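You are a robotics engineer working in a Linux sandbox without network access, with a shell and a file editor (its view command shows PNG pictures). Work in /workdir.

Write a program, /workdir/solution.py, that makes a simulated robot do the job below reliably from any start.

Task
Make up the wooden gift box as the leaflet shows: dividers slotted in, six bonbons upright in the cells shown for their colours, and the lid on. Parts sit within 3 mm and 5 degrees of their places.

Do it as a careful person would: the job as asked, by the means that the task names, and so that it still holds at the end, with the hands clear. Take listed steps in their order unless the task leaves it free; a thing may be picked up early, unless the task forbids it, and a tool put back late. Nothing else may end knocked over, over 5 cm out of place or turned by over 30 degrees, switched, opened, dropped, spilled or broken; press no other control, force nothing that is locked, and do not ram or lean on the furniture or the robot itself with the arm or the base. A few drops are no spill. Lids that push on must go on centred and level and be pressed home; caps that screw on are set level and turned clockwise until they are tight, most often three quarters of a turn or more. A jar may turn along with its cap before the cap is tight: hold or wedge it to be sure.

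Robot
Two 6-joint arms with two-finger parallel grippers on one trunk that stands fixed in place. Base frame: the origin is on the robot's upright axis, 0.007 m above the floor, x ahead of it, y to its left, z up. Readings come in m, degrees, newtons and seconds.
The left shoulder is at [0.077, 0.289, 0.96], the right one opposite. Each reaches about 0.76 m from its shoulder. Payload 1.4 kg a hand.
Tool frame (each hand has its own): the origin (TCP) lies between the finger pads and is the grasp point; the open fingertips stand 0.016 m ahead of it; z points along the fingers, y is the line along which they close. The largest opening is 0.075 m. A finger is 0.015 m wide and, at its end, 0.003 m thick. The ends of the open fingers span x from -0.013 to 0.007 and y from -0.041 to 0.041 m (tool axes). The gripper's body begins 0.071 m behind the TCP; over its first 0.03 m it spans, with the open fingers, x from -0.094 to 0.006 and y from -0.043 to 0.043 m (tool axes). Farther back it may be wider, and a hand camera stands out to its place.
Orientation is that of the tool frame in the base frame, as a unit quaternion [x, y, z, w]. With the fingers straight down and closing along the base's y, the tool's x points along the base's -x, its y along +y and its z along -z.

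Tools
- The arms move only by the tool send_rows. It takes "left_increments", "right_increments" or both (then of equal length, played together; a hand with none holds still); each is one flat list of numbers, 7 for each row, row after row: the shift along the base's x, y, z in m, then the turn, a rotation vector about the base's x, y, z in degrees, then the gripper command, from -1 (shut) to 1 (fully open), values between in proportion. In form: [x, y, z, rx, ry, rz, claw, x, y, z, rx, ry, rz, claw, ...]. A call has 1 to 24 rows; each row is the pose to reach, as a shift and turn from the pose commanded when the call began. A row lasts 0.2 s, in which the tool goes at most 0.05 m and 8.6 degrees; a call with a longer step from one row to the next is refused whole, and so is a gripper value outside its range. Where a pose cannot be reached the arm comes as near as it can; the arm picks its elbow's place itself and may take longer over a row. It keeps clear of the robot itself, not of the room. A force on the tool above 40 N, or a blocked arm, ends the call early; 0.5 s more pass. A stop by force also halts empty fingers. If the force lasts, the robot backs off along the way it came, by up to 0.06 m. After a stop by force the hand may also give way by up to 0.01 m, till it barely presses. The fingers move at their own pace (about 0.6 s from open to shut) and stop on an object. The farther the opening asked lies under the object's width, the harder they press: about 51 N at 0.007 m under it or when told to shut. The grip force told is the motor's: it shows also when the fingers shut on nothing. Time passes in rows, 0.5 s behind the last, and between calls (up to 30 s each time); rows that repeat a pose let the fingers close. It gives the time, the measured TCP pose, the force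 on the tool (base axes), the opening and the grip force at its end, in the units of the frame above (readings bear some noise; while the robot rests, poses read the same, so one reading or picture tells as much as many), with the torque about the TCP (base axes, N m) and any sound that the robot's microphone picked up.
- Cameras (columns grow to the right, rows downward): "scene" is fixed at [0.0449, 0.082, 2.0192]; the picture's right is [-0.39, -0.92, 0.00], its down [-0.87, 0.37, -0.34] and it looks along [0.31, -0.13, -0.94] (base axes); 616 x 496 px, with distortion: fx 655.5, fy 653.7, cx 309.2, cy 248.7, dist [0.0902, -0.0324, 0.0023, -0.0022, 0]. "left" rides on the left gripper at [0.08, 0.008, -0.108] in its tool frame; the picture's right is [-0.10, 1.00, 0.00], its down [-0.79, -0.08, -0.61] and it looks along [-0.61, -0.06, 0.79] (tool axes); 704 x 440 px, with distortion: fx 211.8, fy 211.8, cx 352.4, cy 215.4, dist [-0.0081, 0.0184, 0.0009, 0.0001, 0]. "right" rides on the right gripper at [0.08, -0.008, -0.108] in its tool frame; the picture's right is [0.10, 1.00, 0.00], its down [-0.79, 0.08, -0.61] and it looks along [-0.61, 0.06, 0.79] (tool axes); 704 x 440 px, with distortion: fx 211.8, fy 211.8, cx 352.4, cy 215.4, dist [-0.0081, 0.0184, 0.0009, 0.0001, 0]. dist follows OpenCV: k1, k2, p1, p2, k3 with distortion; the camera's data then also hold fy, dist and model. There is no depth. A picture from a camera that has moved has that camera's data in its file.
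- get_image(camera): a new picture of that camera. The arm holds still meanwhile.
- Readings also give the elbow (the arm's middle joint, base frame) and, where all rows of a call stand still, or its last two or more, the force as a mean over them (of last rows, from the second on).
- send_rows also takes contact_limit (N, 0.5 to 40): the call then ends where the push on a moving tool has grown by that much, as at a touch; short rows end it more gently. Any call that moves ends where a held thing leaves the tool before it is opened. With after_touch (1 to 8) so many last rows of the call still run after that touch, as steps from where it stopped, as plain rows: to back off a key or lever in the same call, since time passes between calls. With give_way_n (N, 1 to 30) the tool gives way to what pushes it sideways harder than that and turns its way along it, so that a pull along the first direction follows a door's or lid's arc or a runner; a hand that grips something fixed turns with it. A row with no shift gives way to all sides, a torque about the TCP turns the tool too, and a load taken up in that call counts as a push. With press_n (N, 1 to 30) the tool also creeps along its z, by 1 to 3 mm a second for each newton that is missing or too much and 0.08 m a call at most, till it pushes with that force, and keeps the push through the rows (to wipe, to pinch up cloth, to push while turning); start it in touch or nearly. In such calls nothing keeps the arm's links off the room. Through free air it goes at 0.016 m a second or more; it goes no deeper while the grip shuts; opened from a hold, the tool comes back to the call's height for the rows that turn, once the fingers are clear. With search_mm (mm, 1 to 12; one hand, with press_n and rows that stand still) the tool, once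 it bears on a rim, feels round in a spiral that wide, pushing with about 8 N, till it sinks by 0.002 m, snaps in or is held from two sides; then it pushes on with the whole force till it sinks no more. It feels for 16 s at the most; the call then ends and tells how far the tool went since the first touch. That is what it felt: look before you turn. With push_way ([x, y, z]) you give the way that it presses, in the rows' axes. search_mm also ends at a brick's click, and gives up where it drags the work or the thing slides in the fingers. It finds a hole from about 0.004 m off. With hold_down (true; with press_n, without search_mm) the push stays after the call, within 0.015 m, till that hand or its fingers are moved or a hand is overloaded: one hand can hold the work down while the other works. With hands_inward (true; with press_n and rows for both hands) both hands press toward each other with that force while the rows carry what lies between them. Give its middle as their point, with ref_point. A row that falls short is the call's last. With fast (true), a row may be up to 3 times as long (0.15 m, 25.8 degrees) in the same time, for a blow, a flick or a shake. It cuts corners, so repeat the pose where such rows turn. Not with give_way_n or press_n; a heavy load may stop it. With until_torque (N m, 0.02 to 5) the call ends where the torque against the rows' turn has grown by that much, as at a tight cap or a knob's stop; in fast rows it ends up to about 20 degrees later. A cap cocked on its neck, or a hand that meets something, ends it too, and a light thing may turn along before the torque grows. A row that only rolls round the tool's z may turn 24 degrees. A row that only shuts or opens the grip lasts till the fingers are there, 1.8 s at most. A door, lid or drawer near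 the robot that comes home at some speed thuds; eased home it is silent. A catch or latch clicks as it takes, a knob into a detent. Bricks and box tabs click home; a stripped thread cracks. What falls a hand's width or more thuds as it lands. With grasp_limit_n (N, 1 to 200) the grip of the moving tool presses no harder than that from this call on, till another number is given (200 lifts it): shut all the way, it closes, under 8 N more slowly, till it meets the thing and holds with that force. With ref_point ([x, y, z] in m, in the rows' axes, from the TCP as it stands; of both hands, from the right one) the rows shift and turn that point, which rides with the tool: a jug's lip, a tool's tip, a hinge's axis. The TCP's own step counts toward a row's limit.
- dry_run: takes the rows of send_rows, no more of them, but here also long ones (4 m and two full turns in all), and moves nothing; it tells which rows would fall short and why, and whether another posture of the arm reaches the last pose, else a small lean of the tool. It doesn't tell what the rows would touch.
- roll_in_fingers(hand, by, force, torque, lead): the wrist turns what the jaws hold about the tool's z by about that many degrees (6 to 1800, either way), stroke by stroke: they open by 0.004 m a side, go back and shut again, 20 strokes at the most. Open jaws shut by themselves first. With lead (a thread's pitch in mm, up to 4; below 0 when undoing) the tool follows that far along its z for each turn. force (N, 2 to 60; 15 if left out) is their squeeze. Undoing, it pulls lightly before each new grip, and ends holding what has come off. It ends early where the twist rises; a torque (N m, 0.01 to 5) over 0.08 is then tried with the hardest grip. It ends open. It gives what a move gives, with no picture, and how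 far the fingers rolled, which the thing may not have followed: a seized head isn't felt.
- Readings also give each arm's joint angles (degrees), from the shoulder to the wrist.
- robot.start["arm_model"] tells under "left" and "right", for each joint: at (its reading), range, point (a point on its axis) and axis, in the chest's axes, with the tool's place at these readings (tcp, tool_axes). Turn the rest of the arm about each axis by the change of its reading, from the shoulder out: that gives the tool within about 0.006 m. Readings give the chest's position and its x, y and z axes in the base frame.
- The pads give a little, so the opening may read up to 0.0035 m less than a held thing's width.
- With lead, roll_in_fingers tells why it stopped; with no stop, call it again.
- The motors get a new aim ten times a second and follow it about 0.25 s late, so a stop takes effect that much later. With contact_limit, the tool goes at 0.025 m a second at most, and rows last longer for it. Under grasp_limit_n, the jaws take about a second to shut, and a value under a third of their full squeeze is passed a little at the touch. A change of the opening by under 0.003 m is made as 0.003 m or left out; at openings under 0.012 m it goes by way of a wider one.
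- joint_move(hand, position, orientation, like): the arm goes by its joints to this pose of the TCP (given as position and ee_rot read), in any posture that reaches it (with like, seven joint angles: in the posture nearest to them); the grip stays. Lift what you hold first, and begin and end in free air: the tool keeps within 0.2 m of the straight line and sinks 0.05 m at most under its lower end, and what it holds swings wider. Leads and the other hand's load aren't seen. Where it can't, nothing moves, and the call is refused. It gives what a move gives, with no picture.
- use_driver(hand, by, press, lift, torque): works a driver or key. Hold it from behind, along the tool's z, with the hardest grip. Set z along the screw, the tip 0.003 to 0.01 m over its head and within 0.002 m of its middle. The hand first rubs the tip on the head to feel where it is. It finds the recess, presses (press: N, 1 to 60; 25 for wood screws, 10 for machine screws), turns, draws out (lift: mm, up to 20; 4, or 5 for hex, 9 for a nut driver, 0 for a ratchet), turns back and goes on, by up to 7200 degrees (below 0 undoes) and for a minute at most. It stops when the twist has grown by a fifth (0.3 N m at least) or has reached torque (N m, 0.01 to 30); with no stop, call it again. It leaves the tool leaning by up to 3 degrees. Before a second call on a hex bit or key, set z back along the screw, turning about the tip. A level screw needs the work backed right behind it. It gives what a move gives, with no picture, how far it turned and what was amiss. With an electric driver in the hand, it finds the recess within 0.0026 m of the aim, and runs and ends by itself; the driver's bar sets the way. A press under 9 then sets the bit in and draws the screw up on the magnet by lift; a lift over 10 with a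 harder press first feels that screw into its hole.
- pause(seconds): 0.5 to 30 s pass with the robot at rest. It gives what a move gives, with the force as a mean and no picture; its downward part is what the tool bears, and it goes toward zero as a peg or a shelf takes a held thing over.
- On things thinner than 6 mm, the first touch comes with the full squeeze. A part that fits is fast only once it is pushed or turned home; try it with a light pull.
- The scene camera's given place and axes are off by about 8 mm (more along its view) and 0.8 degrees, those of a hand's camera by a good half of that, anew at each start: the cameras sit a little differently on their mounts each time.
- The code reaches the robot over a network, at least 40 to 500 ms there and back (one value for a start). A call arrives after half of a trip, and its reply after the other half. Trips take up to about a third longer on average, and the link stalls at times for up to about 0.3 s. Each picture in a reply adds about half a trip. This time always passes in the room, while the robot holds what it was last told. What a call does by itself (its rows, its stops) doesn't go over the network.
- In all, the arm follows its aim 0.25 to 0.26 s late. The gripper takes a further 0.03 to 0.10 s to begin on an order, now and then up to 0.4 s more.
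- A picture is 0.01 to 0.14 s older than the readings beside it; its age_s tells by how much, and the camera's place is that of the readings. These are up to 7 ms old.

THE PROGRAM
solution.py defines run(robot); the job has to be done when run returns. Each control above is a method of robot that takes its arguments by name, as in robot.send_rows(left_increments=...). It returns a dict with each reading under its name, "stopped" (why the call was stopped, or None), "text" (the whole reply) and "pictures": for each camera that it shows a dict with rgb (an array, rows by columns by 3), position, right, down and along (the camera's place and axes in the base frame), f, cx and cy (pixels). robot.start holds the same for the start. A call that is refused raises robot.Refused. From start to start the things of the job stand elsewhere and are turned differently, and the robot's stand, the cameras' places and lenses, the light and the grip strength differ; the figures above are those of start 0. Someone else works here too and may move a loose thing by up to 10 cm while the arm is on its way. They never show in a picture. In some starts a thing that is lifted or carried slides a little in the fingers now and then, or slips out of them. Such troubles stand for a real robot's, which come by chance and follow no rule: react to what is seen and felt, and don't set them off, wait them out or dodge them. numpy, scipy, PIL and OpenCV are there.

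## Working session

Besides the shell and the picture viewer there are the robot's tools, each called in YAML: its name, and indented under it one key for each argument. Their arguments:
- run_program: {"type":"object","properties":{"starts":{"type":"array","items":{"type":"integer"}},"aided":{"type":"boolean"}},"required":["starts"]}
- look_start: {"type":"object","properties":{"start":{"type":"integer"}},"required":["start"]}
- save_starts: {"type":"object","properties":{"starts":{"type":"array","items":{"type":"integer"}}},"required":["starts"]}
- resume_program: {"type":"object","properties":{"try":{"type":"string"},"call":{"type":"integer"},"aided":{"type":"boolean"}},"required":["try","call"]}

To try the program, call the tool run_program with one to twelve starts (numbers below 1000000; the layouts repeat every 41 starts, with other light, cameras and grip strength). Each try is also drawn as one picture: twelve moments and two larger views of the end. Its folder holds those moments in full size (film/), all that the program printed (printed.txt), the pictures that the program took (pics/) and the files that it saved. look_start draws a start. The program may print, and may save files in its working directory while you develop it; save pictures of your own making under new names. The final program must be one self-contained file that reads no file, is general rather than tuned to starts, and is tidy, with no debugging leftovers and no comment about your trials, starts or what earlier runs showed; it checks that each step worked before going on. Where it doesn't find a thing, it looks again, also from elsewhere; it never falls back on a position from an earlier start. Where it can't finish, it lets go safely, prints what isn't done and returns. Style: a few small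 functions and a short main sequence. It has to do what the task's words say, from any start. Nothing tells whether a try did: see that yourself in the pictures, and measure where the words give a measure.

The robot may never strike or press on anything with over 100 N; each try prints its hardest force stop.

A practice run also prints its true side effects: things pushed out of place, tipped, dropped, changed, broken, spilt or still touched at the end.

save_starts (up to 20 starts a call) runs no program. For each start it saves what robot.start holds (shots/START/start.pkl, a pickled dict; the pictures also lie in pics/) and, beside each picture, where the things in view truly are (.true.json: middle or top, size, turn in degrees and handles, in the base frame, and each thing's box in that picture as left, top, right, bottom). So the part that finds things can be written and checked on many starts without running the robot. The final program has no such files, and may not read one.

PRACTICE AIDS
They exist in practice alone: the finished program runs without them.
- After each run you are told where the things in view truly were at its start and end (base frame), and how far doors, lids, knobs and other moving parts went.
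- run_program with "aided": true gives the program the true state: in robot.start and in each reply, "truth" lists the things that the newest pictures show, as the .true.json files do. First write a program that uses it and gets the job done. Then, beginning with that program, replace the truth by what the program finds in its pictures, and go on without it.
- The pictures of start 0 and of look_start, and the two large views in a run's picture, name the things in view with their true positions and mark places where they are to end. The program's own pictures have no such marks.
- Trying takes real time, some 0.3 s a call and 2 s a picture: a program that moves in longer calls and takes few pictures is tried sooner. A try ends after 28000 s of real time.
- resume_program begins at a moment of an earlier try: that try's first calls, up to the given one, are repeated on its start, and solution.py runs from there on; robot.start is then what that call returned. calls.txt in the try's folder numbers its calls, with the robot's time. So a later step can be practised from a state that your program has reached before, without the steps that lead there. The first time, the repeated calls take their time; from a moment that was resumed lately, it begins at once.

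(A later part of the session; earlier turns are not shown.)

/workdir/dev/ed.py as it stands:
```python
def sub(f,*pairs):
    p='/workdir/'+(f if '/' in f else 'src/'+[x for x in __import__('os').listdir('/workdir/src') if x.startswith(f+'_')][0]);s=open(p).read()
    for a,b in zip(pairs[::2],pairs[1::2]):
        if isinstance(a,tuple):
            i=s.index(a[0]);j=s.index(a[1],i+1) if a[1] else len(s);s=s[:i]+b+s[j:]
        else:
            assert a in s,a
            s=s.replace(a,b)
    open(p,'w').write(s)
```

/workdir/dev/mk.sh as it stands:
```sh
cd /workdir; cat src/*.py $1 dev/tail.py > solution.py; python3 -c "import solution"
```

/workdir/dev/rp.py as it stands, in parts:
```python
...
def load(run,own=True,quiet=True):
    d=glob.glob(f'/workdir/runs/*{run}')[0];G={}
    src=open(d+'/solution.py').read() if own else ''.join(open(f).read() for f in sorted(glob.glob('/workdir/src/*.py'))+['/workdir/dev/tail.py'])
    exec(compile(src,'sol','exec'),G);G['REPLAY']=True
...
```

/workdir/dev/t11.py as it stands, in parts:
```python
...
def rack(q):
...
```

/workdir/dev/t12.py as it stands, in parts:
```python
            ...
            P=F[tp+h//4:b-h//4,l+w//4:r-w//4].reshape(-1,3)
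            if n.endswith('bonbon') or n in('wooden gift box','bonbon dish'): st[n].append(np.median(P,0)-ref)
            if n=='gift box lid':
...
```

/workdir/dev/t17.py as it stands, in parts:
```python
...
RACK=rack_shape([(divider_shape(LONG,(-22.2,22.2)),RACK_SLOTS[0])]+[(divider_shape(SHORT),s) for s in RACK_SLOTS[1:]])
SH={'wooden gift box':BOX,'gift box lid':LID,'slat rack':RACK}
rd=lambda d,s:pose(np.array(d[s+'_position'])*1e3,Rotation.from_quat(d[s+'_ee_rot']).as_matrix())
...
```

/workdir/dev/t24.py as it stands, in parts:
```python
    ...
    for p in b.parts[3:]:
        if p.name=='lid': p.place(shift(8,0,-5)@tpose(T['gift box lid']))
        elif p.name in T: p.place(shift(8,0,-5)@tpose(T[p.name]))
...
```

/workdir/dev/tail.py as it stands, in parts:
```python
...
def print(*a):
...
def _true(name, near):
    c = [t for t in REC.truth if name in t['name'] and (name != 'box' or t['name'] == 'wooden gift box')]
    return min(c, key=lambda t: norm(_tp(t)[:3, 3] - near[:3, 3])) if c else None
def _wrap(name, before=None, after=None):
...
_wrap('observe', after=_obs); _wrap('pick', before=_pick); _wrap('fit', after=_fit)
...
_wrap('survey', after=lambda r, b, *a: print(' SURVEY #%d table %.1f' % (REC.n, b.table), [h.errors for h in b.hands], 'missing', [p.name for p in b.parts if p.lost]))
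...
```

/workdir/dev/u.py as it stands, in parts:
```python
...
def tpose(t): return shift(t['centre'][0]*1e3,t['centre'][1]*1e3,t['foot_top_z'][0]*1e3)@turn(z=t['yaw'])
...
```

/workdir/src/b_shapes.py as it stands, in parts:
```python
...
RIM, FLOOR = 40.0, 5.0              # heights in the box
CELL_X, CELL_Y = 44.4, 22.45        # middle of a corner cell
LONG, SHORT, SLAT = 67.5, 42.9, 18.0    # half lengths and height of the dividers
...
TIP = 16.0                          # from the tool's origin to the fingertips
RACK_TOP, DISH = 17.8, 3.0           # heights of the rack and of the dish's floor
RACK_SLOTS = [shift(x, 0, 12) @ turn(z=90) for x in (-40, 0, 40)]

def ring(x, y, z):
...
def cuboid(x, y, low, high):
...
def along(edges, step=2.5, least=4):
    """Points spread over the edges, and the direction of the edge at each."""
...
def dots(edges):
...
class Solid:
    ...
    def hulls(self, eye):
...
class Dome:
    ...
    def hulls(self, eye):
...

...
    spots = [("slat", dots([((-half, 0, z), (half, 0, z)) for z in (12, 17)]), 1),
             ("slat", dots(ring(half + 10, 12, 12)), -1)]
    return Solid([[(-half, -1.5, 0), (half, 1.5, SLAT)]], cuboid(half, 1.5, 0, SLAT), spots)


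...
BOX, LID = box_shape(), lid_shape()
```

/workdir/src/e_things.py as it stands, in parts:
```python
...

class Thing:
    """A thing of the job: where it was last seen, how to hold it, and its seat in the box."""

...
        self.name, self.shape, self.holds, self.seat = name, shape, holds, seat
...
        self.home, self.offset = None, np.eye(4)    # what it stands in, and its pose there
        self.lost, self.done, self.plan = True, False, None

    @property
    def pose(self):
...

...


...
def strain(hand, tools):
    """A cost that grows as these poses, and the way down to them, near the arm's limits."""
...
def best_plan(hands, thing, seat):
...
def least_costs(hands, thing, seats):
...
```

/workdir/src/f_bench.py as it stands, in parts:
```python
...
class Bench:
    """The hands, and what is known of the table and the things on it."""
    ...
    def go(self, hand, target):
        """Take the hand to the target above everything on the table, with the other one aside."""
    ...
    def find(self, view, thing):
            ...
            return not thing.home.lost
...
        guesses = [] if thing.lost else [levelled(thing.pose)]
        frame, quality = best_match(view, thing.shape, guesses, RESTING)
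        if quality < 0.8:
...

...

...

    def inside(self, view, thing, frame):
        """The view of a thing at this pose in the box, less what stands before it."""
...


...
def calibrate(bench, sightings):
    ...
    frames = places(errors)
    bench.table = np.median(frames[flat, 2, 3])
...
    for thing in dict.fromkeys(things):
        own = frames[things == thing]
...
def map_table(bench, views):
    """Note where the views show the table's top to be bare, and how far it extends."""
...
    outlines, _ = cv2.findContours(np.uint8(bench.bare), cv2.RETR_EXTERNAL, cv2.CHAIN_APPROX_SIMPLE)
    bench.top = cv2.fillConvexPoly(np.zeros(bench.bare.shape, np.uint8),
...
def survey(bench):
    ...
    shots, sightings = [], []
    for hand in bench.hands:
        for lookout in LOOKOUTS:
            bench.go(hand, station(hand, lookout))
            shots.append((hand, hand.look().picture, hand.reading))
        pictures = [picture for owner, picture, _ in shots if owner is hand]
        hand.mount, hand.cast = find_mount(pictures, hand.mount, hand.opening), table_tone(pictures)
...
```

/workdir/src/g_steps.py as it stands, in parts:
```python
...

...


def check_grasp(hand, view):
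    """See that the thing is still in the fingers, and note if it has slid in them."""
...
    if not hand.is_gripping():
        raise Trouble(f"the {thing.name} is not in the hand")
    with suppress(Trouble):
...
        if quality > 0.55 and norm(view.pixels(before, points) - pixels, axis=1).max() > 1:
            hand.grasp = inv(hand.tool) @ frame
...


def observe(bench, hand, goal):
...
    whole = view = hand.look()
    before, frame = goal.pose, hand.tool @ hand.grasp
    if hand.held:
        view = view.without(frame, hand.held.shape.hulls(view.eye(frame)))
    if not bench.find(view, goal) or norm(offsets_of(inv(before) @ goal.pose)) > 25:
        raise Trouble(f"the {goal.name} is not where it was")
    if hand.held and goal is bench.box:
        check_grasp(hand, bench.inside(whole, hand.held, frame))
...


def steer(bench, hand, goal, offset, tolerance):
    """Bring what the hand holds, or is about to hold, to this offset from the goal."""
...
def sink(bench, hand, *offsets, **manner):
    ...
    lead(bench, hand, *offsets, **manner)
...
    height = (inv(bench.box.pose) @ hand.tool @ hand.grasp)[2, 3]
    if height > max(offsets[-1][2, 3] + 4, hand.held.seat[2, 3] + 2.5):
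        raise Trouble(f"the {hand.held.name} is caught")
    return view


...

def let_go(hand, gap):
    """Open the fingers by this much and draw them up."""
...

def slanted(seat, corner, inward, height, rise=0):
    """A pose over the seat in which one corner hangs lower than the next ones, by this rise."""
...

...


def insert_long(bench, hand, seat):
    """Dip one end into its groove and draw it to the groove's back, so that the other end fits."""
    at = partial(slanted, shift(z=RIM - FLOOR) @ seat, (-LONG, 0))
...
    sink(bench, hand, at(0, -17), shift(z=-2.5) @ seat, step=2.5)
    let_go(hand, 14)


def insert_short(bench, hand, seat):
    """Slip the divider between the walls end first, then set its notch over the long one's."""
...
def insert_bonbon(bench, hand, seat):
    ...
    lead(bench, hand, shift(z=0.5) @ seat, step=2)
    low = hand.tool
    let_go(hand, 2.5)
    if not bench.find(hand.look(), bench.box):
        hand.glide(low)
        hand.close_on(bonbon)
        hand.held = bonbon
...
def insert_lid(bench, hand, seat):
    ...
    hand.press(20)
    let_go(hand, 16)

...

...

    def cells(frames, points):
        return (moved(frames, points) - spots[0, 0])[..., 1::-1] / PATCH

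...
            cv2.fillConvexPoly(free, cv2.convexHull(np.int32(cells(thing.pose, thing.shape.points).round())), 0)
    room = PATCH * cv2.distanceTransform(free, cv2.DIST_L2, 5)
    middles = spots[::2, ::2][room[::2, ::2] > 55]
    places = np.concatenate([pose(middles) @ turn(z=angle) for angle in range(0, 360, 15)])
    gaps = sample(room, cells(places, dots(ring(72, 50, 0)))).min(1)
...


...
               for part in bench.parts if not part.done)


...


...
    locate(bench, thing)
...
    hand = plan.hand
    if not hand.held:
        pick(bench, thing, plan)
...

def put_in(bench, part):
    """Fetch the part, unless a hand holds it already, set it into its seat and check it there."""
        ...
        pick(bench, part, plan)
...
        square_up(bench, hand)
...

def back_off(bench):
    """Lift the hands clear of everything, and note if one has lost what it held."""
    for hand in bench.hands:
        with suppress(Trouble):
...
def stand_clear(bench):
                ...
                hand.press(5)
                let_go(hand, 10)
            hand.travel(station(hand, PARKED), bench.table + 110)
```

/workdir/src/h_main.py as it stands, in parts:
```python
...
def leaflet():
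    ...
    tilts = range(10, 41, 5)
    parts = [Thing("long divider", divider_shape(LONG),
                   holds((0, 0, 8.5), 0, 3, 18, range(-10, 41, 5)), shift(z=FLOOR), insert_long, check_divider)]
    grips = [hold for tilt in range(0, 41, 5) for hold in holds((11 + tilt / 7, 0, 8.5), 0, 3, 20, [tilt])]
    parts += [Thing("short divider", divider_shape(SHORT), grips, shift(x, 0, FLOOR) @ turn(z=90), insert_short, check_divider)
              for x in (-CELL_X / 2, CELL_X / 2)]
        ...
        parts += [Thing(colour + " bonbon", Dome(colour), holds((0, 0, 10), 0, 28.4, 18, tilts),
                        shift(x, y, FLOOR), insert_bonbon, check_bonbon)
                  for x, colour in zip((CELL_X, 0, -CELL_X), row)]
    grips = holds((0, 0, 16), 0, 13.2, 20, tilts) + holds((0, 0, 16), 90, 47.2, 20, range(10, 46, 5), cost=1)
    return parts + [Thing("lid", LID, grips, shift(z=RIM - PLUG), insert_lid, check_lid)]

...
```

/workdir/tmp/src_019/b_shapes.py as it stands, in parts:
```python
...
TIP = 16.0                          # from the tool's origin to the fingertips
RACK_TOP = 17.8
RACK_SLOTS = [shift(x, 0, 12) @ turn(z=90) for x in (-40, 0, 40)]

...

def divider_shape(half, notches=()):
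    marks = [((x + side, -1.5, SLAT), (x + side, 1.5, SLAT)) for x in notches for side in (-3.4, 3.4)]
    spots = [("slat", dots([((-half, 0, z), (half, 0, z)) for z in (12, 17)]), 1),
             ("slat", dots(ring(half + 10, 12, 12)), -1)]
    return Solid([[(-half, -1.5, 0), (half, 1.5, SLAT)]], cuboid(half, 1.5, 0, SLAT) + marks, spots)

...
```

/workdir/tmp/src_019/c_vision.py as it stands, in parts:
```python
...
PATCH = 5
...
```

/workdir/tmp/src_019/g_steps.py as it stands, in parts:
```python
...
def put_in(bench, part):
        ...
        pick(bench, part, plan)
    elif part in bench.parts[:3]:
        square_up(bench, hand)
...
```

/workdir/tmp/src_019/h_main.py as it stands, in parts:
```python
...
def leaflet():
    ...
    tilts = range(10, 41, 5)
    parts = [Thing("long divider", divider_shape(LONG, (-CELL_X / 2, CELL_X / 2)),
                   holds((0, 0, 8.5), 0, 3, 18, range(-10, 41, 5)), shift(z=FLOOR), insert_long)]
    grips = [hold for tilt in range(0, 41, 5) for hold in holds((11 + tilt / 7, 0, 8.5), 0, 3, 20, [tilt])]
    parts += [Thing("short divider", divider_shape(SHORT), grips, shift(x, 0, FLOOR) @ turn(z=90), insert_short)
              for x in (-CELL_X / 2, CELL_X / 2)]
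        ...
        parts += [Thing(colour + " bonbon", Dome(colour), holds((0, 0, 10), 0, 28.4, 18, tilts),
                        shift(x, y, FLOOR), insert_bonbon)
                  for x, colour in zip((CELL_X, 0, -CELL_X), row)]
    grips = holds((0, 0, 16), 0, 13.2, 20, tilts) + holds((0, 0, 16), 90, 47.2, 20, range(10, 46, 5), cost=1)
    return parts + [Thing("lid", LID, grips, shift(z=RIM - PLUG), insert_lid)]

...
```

View /workdir/tmp/a.png

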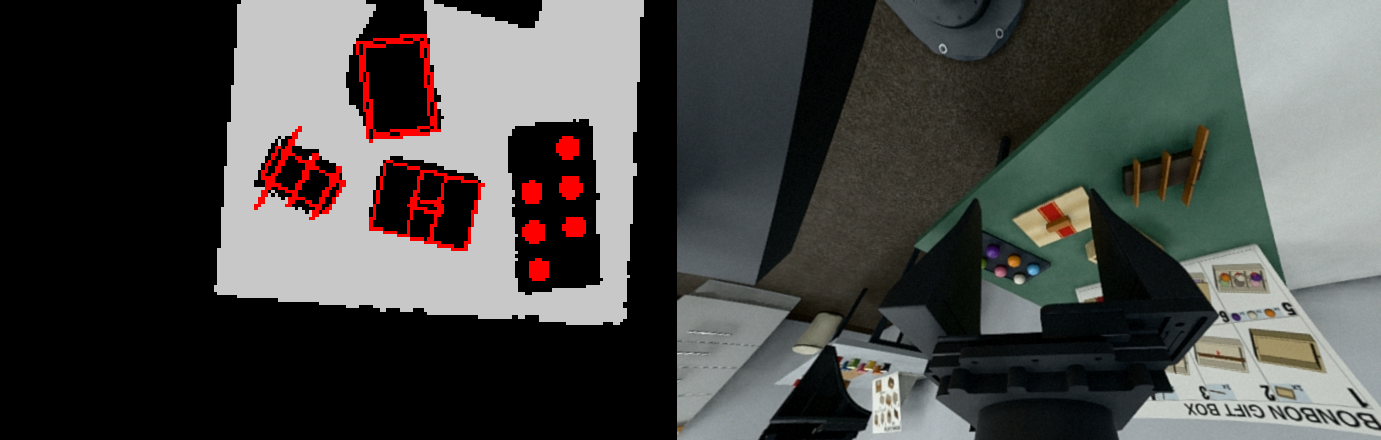

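```bash
cd /workdir/dev && cp -r ../src ../tmp/src_019 && cat > e1.py <<'E'
from ed import sub
sub('b',
'''def divider_shape(half, notches=()):
    marks = [((x + side, -1.5, SLAT), (x + side, 1.5, SLAT)) for x in notches for side in (-3.4, 3.4)]
''','''def divider_shape(half):
''','cuboid(half, 1.5, 0, SLAT) + marks, spots','cuboid(half, 1.5, 0, SLAT), spots')
sub('e',('class Thing:','    @property'),'''class Thing:
    """A thing of the job: where it was last seen, how to hold it, and its seat in the box."""

    def __init__(self, name, shape, holds=(), seat=None, insert=None, check=None):
        self.name, self.shape, self.holds, self.seat = name, shape, holds, seat
        self.insert, self.check = insert, check
        self.kind = name.split()[-1]
        self.round = self.kind == "bonbon"
        self.home, self.offset = None, np.eye(4)    # what it stands in, and its pose there
        self.lost, self.done, self.plan = True, False, None

''')
sub('f',
'''        guesses = [] if thing.lost else [levelled(thing.pose)]
''','''        if view.camera[0, 3] < 200:
            view = self.beyond_stand(view)
        guesses = [] if thing.lost else [levelled(thing.pose)]
''',
'''    def inside(self''','''    def green(self, view):
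        """The map of where the view shows the bare table top."""
        return sample(view.colour("table"), view.pixels(np.eye(4), patches(self.table))) > 0.3

    def beyond_stand(self, view):
        """The view, less the near side of the table where the robot's own stand hides it."""
        near = patches(self.table)[(self.green(view).sum(1) > 5).argmax(), 0, 0]
        return view.without(shift(near, view.camera[1, 3], self.table),
                            [grid([-120, 0], range(-150, 151, 50), [0])])

    def inside(self''',
('    bench.bare = np.any(','    outlines, _'),'''    bench.bare = np.any([bench.green(view) for view in views], 0)
''',
'''    bench.table = np.median(frames[flat, 2, 3])
''','''    bench.table = np.median(frames[flat, 2, 3])
    rays = (frames - readings @ [hand.mount for hand in hands])[:, :3, 3]
    frames[~flat, :3, 3] += (rays * (bench.table + DISH - frames[:, 2:3, 3]) / rays[:, 2:])[~flat]
''')
sub('b','RACK_TOP = 17.8\n','RACK_TOP, DISH = 17.8, 3.0           # heights of the rack and of the dish\'s floor\n')
sub('g',
('def check_grasp','def steer'),'''# How far a thing may be found to have shifted and turned in the fingers.
PLAY = {"box": (0.15, 0.2, 1, 0.5, 2, 0.5), "divider": (1.5, 0.2, 0.01, 0.5, 0.01, 0.5),
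        "lid": (0.15, 0.2, 1, 0.5, 2, 0.5), "bonbon": (0.15, 0.2, 1, 0.01, 0.01, 0.01)}


def check_grasp(hand, view):
    """See that the thing is still in the fingers, and note if it has slid in them."""
    thing, before = hand.held, hand.tool @ hand.grasp
    if not hand.is_gripping():
        raise Trouble(f"the {thing.name} is not in the hand")
    with suppress(Trouble):
        frame, quality = fit(view, thing.shape, before, PLAY[thing.kind], pivot=hand.hold.spot)
        points, pixels, _ = view.project(thing.shape, frame)
        if quality > 0.55 and norm(view.pixels(before, points) - pixels, axis=1).max() > 1:
            hand.grasp = inv(hand.tool) @ frame
    if thing.kind == "divider" and abs((inv(before) @ hand.tool @ hand.grasp)[0, 3]) > 1.2:
        raise Trouble(f"the {thing.name} has slid in the fingers")


def observe(bench, hand, goal):
    """Look at the goal, and at what the hand brings to the box."""
    whole = view = hand.look()
    before, frame = goal.pose, hand.tool @ hand.grasp
    if hand.held:
        view = view.without(frame, hand.held.shape.hulls(view.eye(frame)))
    if not bench.find(view, goal) or norm(offsets_of(inv(before) @ goal.pose)) > 25:
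        raise Trouble(f"the {goal.name} is not where it was")
    if hand.held and goal is bench.box:
        check_grasp(hand, bench.inside(whole, hand.held, frame))
    return whole


''',
'''    observe(bench, hand, bench.box)
    height =''','''    view = observe(bench, hand, bench.box)
    height =''',
'''is caught")
''','''is caught")
    return view
''',
('def insert_long','def insert_short'),'''def notch_shift(view, frame):
    """How far from its place the long divider's near notch is seen, as a dark line across it."""
    shifts = np.arange(-8, 4.1, 0.25)
    light = sample(view.tones[..., 0], view.pixels(frame, grid(shifts - CELL_X / 2, [0], [SLAT - 1.2])))
    return shifts[np.argmin(light - blurred(light, 10).ravel())]


def insert_long(bench, hand, seat):
    """Dip one end into its groove and draw it to the groove's back, so that the other end fits."""
    at = partial(slanted, shift(z=RIM - FLOOR) @ seat, (-LONG, 0))
    steer(bench, hand, bench.box, at(1.4, 4, 10), EXACTLY)
    sink(bench, hand, at(1.4, -3.5, 10), at(-3, -4, 10), step=1, sway=1)
    view = sink(bench, hand, at(-2.5, -14, 10), step=0.7, sway=1.2)
    if abs(notch_shift(view, hand.tool @ hand.grasp)) > 2.2:
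        raise Trouble("the long divider has turned in the fingers")
    sink(bench, hand, at(0, -17), shift(z=-2.5) @ seat, step=2.5)
    let_go(hand, 14)


''',
('def best_place','def put_in'),'''def free_places(bench, *movable):
    """Places for the box or its lid once these things are moved, and how tight each one is."""
    spots = patches(bench.table)

    def cells(frames, points):
        return (moved(frames, points) - spots[0, 0])[..., 1::-1] / PATCH

    for thing in movable:
        bench.bare |= (abs(moved(inv(thing.pose), spots)[..., :2]) < (82, 60)).all(-1) & (bench.top > 0)
    free = np.uint8(bench.bare)
    for thing in [bench.box, bench.rack] + bench.parts:
        if (thing.home or thing) not in movable:
            cv2.fillConvexPoly(free, cv2.convexHull(np.int32(cells(thing.pose, thing.shape.points).round())), 0)
    room = PATCH * cv2.distanceTransform(free, cv2.DIST_L2, 5)
    middles = spots[::2, ::2][room[::2, ::2] > 55]
    places = np.concatenate([pose(middles) @ turn(z=angle) for angle in range(0, 360, 15)])
    gaps = sample(room, cells(places, dots(ring(72, 50, 0)))).min(1)
    return places[gaps > 14], np.maximum(35 - gaps[gaps > 14], 0) / 4


def filling_costs(bench, places):
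    return sum(least_costs(bench.hands, part, places @ part.seat) * (0.3 if part.round else 1)
               for part in bench.parts if not part.done)


def best_place(bench, *movable):
    """The free place at which the box is filled most easily, and what that costs."""
    places, costs = free_places(bench, *movable)
    carrying = least_costs(bench.hands, bench.box, places)
    costs += filling_costs(bench, places) + np.where(carrying < 100, 3 + carrying / 10, np.inf)
    costs += norm((places - bench.box.pose)[:, :2, 3], axis=1) / 200
    return min(zip(costs, places), key=lambda choice: choice[0], default=(np.inf, None))


def carry(bench, thing, place):
    """Set the box or the lid down at another place on the table."""
    locate(bench, thing)
    plan = best_plan(bench.hands, thing, place)
    hand = plan.hand
    if not hand.held:
        pick(bench, thing, plan)
        hand.grasp = hand.grasp @ inv(plan.facing)
        hand.hold = plan.hold._replace(spot=plan.facing @ plan.hold.spot, tool=plan.facing @ plan.hold.tool)
    place = place @ best_plan(bench.hands, thing, place).way
    bench.go(hand, shift(z=14) @ place @ inv(hand.grasp))
    check_grasp(hand, hand.look())
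    hand.glide(shift(z=-1) @ place @ inv(hand.grasp), step=3)
    thing.place(place)
    let_go(hand, 14)
    observe(bench, hand, thing)


def make_room(bench):
    """Set the box where the hands can fill it; on a crowded table the lid makes way for it."""
    box, lid = bench.box, bench.parts[-1]
    for thing in [box] + bench.parts:
        locate(bench, thing)
    staying = filling_costs(bench, np.array([box.pose]))[0]
    moving, place = best_place(bench, box)
    swapping, lid_place = best_place(bench, box, lid)
    if swapping + 10 < min(staying, moving):
        places, costs = free_places(bench, lid)
        costs += least_costs(bench.hands, lid, places) + 100 * (norm((places - lid_place)[:, :2, 3], axis=1) < 185)
        if costs.min(initial=100) < 100:
            persist(carry, bench, lid, places[costs.argmin()])
            moving, place = best_place(bench, box)
    if moving < staying:
        persist(carry, bench, box, place)


def check_divider(bench, divider, hand, seat):
    """How far the reddish top of a divider in the box is seen to run off its line."""
    box, across = bench.box, np.arange(-8, 8.1, 0.5)
    bench.go(hand, box.pose @ shift(z=85) @ seat @ hand.hold.tool)
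    view = observe(bench, hand, box)
    lengths = np.outer([-1, 1], np.linspace(0.4, 0.75, 9)).ravel() * divider.shape.blocks[0, 1, 0]
    red = sample(view.tones[..., 1], view.pixels(box.pose @ seat, grid(lengths, across, [SLAT])))
    red = np.median(red.reshape(2, 9, -1), 1)
    red -= np.median(red, 1, keepdims=True)
    if red.max(1).mean() < 0.05:
        return None
    near, far = (np.average(across, weights=np.maximum(half - half.max() / 2, 1e-6)) for half in red)
    divider.place(box.pose @ seat, box)
    return max(abs(far - near) * 45 / lengths[-1], abs(far + near)) / 2


def look_into(bench, hand, cell):
    """Look at a place in the box from as nearly straight above as this arm or the other allows."""
    tilts, yaws = grid(range(0, 41, 5), range(0, 360, 15)).T
    tools = np.array([cell @ turn(z=yaw) @ turn(y=-tilt) for tilt, yaw in zip(tilts, yaws)])
    tools = tools @ DOWN @ shift(-50, 0, -72)
    off_picture = (inv(tools) @ bench.box.pose)[:, 0, 3]
    costs = {one: strain(one, tools) + tilts / 10 + off_picture / 60 + (one is not hand) for one in bench.hands}
    hand = min(costs, key=lambda one: costs[one].min())
    bench.go(hand, tools[costs[hand].argmin()])
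    return observe(bench, hand, bench.box)


def check_bonbon(bench, bonbon, hand, seat):
    """How far from the middle of its cell a bonbon is seen to stand."""
    box, shape = bench.box, bonbon.shape
    view = look_into(bench, hand, box.pose @ seat)
    view = bench.inside(view, bonbon, box.pose @ seat)
    frame, _ = best_match(view, shape, [box.pose @ seat], (3, 3, 0.1, 0.01, 0.01, 0.01))
    if frame is None and colour_share(view, shape, box.pose @ seat) < 0.5:
        return None
    x, y = (0, 0) if frame is None else (inv(box.pose @ seat) @ frame)[:2, 3]
    if abs(y) > abs(x):     # if it has to be taken again, then from the sides where there is room
        seat, x, y = seat @ turn(z=90), y, -x
    bonbon.place(box.pose @ leaning(seat) @ shift(x, np.clip(y, -0.7, 0.7)), box)
    return np.hypot(x, y)


def check_lid(bench, lid, hand, seat):
    """How far the lid is seen to stand proud or to slope."""
    seat = bench.box.pose @ seat
    bench.go(hand, shift(z=45) @ seat @ hand.hold.tool)
    frame, _ = best_match(hand.look(), LID, [seat], (3, 3, 3, 2, 2, 2))
    if frame is None:
        return None
    lid.place(frame)
    return max((inv(seat) @ frame)[2, 3], lean(inv(seat) @ frame))


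def misfit(bench, part):
    """How far a part that has been put in is seen to be from its seat, in mm or degrees."""
    locate(bench, bench.box)
    error = part.check(bench, part, part.plan.hand, part.seat @ part.plan.way)
    part.lost = error is None
    return np.inf if part.lost else error


''',
'elif part in bench.parts[:3]:','elif part.kind == "divider":')
sub('h','divider_shape(LONG, (-CELL_X / 2, CELL_X / 2))','divider_shape(LONG)','insert_long)','insert_long, check_divider)','insert_short)','insert_short, check_divider)','insert_bonbon)','insert_bonbon, check_bonbon)','insert_lid)','insert_lid, check_lid)')
sub('dev/tail.py',"_wrap('best_place', after=lambda r, b, *a: print(' PLACE', offsets_of(b.box.pose), '->', None if r is None else offsets_of(r)))",
"_wrap('carry', before=lambda b, t, p: print(' CARRY', t.name, offsets_of(t.pose)[[0, 1, 5]].astype(int), offsets_of(p)[[0, 1, 5]].astype(int)))")
E
python3 e1.py; cd ..; sh dev/mk.sh; NEW=1 python3 dev/rp.py 019_start16 28 | cut -c1-150
```

```text
 SURVEY #21 table 721.3 [array([ 0.7,  1.9,  0.3,  2.5, -0.4,  0.7]), array([ 1.4, -0. ,  2.3, -1.1, -0.9, -1.5])] missing []
 PICK #21 long divider left at [213.3 349.3 733.6] tilt 5 yaw 16 to yaw 43
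  #25 long divider [ 6.2 -1.4 22.2 -0.4 -0.8 -0.1] q 0.63 F [0 0 0] z 14.8
  #28 long divider [-1.8 -0.2  0.7  0.2 -0.4  0.1] q 0.51 F [0 0 1] z 14.5
```

```bash
cd /workdir/dev && cat > e2.py <<'E'
from ed import sub
sub('f','''        if view.camera[0, 3] < 200:
            view = self.beyond_stand(view)
''','',
('    def beyond_stand','    def inside'),'''    def unobstructed(self, view, hand):
        """The hand's view, less what it holds and the near side of the table behind the robot's stand."""
        if hand.held:
            frame = hand.tool @ hand.grasp
            view = view.without(frame, hand.held.shape.hulls(view.eye(frame)))
        if view.camera[0, 3] < 200:
            near = patches(self.table)[(self.green(view).sum(1) > 5).argmax(), 0, 0]
            view = view.without(shift(near, view.camera[1, 3], self.table),
                                [grid([-120, 0], range(-150, 151, 50), [0])])
        return view

''')
sub('g',('    whole = view = hand.look()','def steer'),'''    view, before = hand.look(), goal.pose
    if not bench.find(bench.unobstructed(view, hand), goal) or norm(offsets_of(inv(before) @ goal.pose)) > 25:
        raise Trouble(f"the {goal.name} is not where it was")
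    if hand.held and goal is bench.box:
        check_grasp(hand, bench.inside(view, hand.held, hand.tool @ hand.grasp))
    return view


''',
('def let_go','def slanted'),'''def release(hand, gap):
    """Open the fingers by this much."""
    for _ in range(3):
        if hand.opening < hand.hold.width + 0.7:
            hand.grip(hand.opening + gap, 5 if hand.held.round else 200)
    hand.held = None


def let_go(hand):
    release(hand, 14)
    hand.glide(shift(z=45) @ hand.tool)


def comes_free(bench, hand):
    """Draw the hand up out of the box, and go down again if the box has come along."""
    low = hand.tool
    hand.glide(shift(z=45) @ low)
    if bench.find(bench.unobstructed(hand.look(), hand), bench.box):
        return True
    hand.glide(low, step=5)
    return False


''',
'let_go(hand, 14)','let_go(hand)','let_go(hand, 16)','let_go(hand)','let_go(hand, 10)','let_go(hand)',
('    low = hand.tool\n    let_go(hand, 2.5)','        hand.close_on(bonbon)'),'''    release(hand, 2.5)
    if not comes_free(bench, hand):
''',
'''        with suppress(Trouble):
            if hand.tool[2, 3] < bench.table + 75:
''','''        with suppress(Trouble):
            part, spot = hand.held, (inv(bench.box.pose) @ hand.tool @ hand.grasp)[:3, 3]
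            if part in bench.parts and (abs(spot) < (72, 50, RIM)).all() and not comes_free(bench, hand):
                release(hand, 3)
                raise Impossible(f"the {part.name} is stuck in the box")
            if hand.tool[2, 3] < bench.table + 75:
''',
'''    back_off(bench)
    for hand in bench.hands:
        with suppress(Trouble, bench''','''    for hand in bench.hands:
        with suppress(Trouble, bench''')
E
python3 e2.py; cat > t39.py <<'E'
from u import *
def persist(f,b,t,p): log.append('%s->%s'%(t.name,offsets_of(p)[[0,1,5]].round().astype(int)));t.place(p)
for k in map(int,sys.argv[1:]) if sys.argv[1:] else range(41):
    s=pickle.load(open(f'/workdir/shots/{k}/start.pkl','rb'));T={};log=[]
    for c in('left','right','scene'):
        L=json.load(open(f'/workdir/shots/{k}/pics/000_{c}.true.json'))['things']
        for t in L: T[t['name']]=t
    class R: start=s
    if not all(n in T for n in ('bonbon dish','slat rack','long divider','gift box lid','wooden gift box')): print(k,'?');continue
    b=Bench(R,leaflet());b.box.place(tpose(T['wooden gift box']));b.table=b.box.pose[2,3];b0=offsets_of(b.box.pose)[[0,1,5]].round().astype(int)
    rk=tpose(T['slat rack']);rk=rk@turn(z=180*((inv(rk)@tpose(T['long divider']))[0,3]>0));b.rack.place(rk)
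    for p in b.parts[3:]: p.place(tpose(T.get(p.name if p.round else 'gift box lid',T['bonbon dish'])))
    P=patches(b.table);g=0
    for c,p in s['pictures'].items():
        v=View(p,camera_pose(p),table_tone([p]));m=np.uint8(sample(v.colour('table'),v.pixels(np.eye(4),P))>0.6)
        if c!='scene': g=g|cv2.morphologyEx(m,cv2.MORPH_OPEN,np.ones((7,7)))
    b.top=cv2.fillConvexPoly(g*0,cv2.convexHull(cv2.findNonZero(g)),1)
    d=np.array([tpose(T[n])[:3,3] for n in T if 'bonbon' in n]);loc=moved(inv(tpose(T['bonbon dish'])),d);ext=(130,70) if np.ptp(loc[:,0])>np.ptp(loc[:,1]) else (70,130)
    b.bare=(b.top>0)&~(abs(moved(inv(tpose(T['bonbon dish'])),P)[...,:2])<ext).all(-1)
    t0=time.time();make_room(b);q=b.box.pose
    c=np.array([least_costs(b.hands,p,[q@p.seat])[0] for p in b.parts])
    if log or c.max()>4: print(k,b0,*log,'%.0f %.0f %.0f %.0f'%(c[0],c[1:3].max(),c[3:9].max(),c[9]),'%.0fs'%(time.time()-t0))
E
timeout 570 python3 t39.py 11 3 18 32 13 1 4 25 34 16 33 31 6 29 36 28 8 21 37
```

```text
Traceback (most recent call last):
  File "<string>", line 1252, in persist
  File "<string>", line 1122, in carry
  File "<string>", line 952, in pick
  File "<string>", line 635, in grip
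AttributeError: type object 'R' has no attribute 'send_rows'

During handling of the above exception, another exception occurred:

Traceback (most recent call last):
  File "/workdir/dev/t39.py", line 20, in <module>
    t0=time.time();make_room(b);q=b.box.pose
                   ~~~~~~~~~^^^
  File "<string>", line 1149, in make_room
  File "<string>", line 1253, in persist
AttributeError: type object 'R' has no attribute 'Refused'
```

```bash
cd /workdir/dev && sed -i 's/^for k in map/import u;u.persist=persist\nfor k in map/' t39.py && timeout 570 python3 t39.py
```

```text
0 [464 -67 153] box->[450 -60   0] 0 0 -0 5 7s
1 [577 -31  49] box->[470 -60 120] 0 -0 -0 0 5s
2 ?
3 [642   3 -56] box->[450   0  15] 0 -0 0 4 7s
4 [562 -27 174] box->[440  20  30] -0 -0 0 1 9s
8 ?
11 [669 -22   8] box->[380  10  75] 0 0 -0 0 4s
13 [ 578 -117 -161] box->[440 -40  30] -0 -0 -0 4 6s
17 ?
18 [614   2 139] box->[460 -20   0] 0 0 0 1 4s
19 ?
25 [558   9  -7] box->[460  20 -60] 0 0 0 1 6s
29 ?
32 [ 581  -23 -127] box->[540 -30  60] 0 1 3 2 11s
34 ?
37 [409 -71 -41] box->[410 -70  30] -0 -0 -0 3 8s
39 [498  79 -25] box->[430  50 -60] 0 0 0 1 15s
40 [533  38 178] box->[460   0 105] -0 -0 -0 1 10s
```

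```bash
cd /workdir && sh dev/mk.sh && python3 -m pyflakes solution.py 2>&1 | head -5
```

```text
python3.13: No module named pyflakes
```

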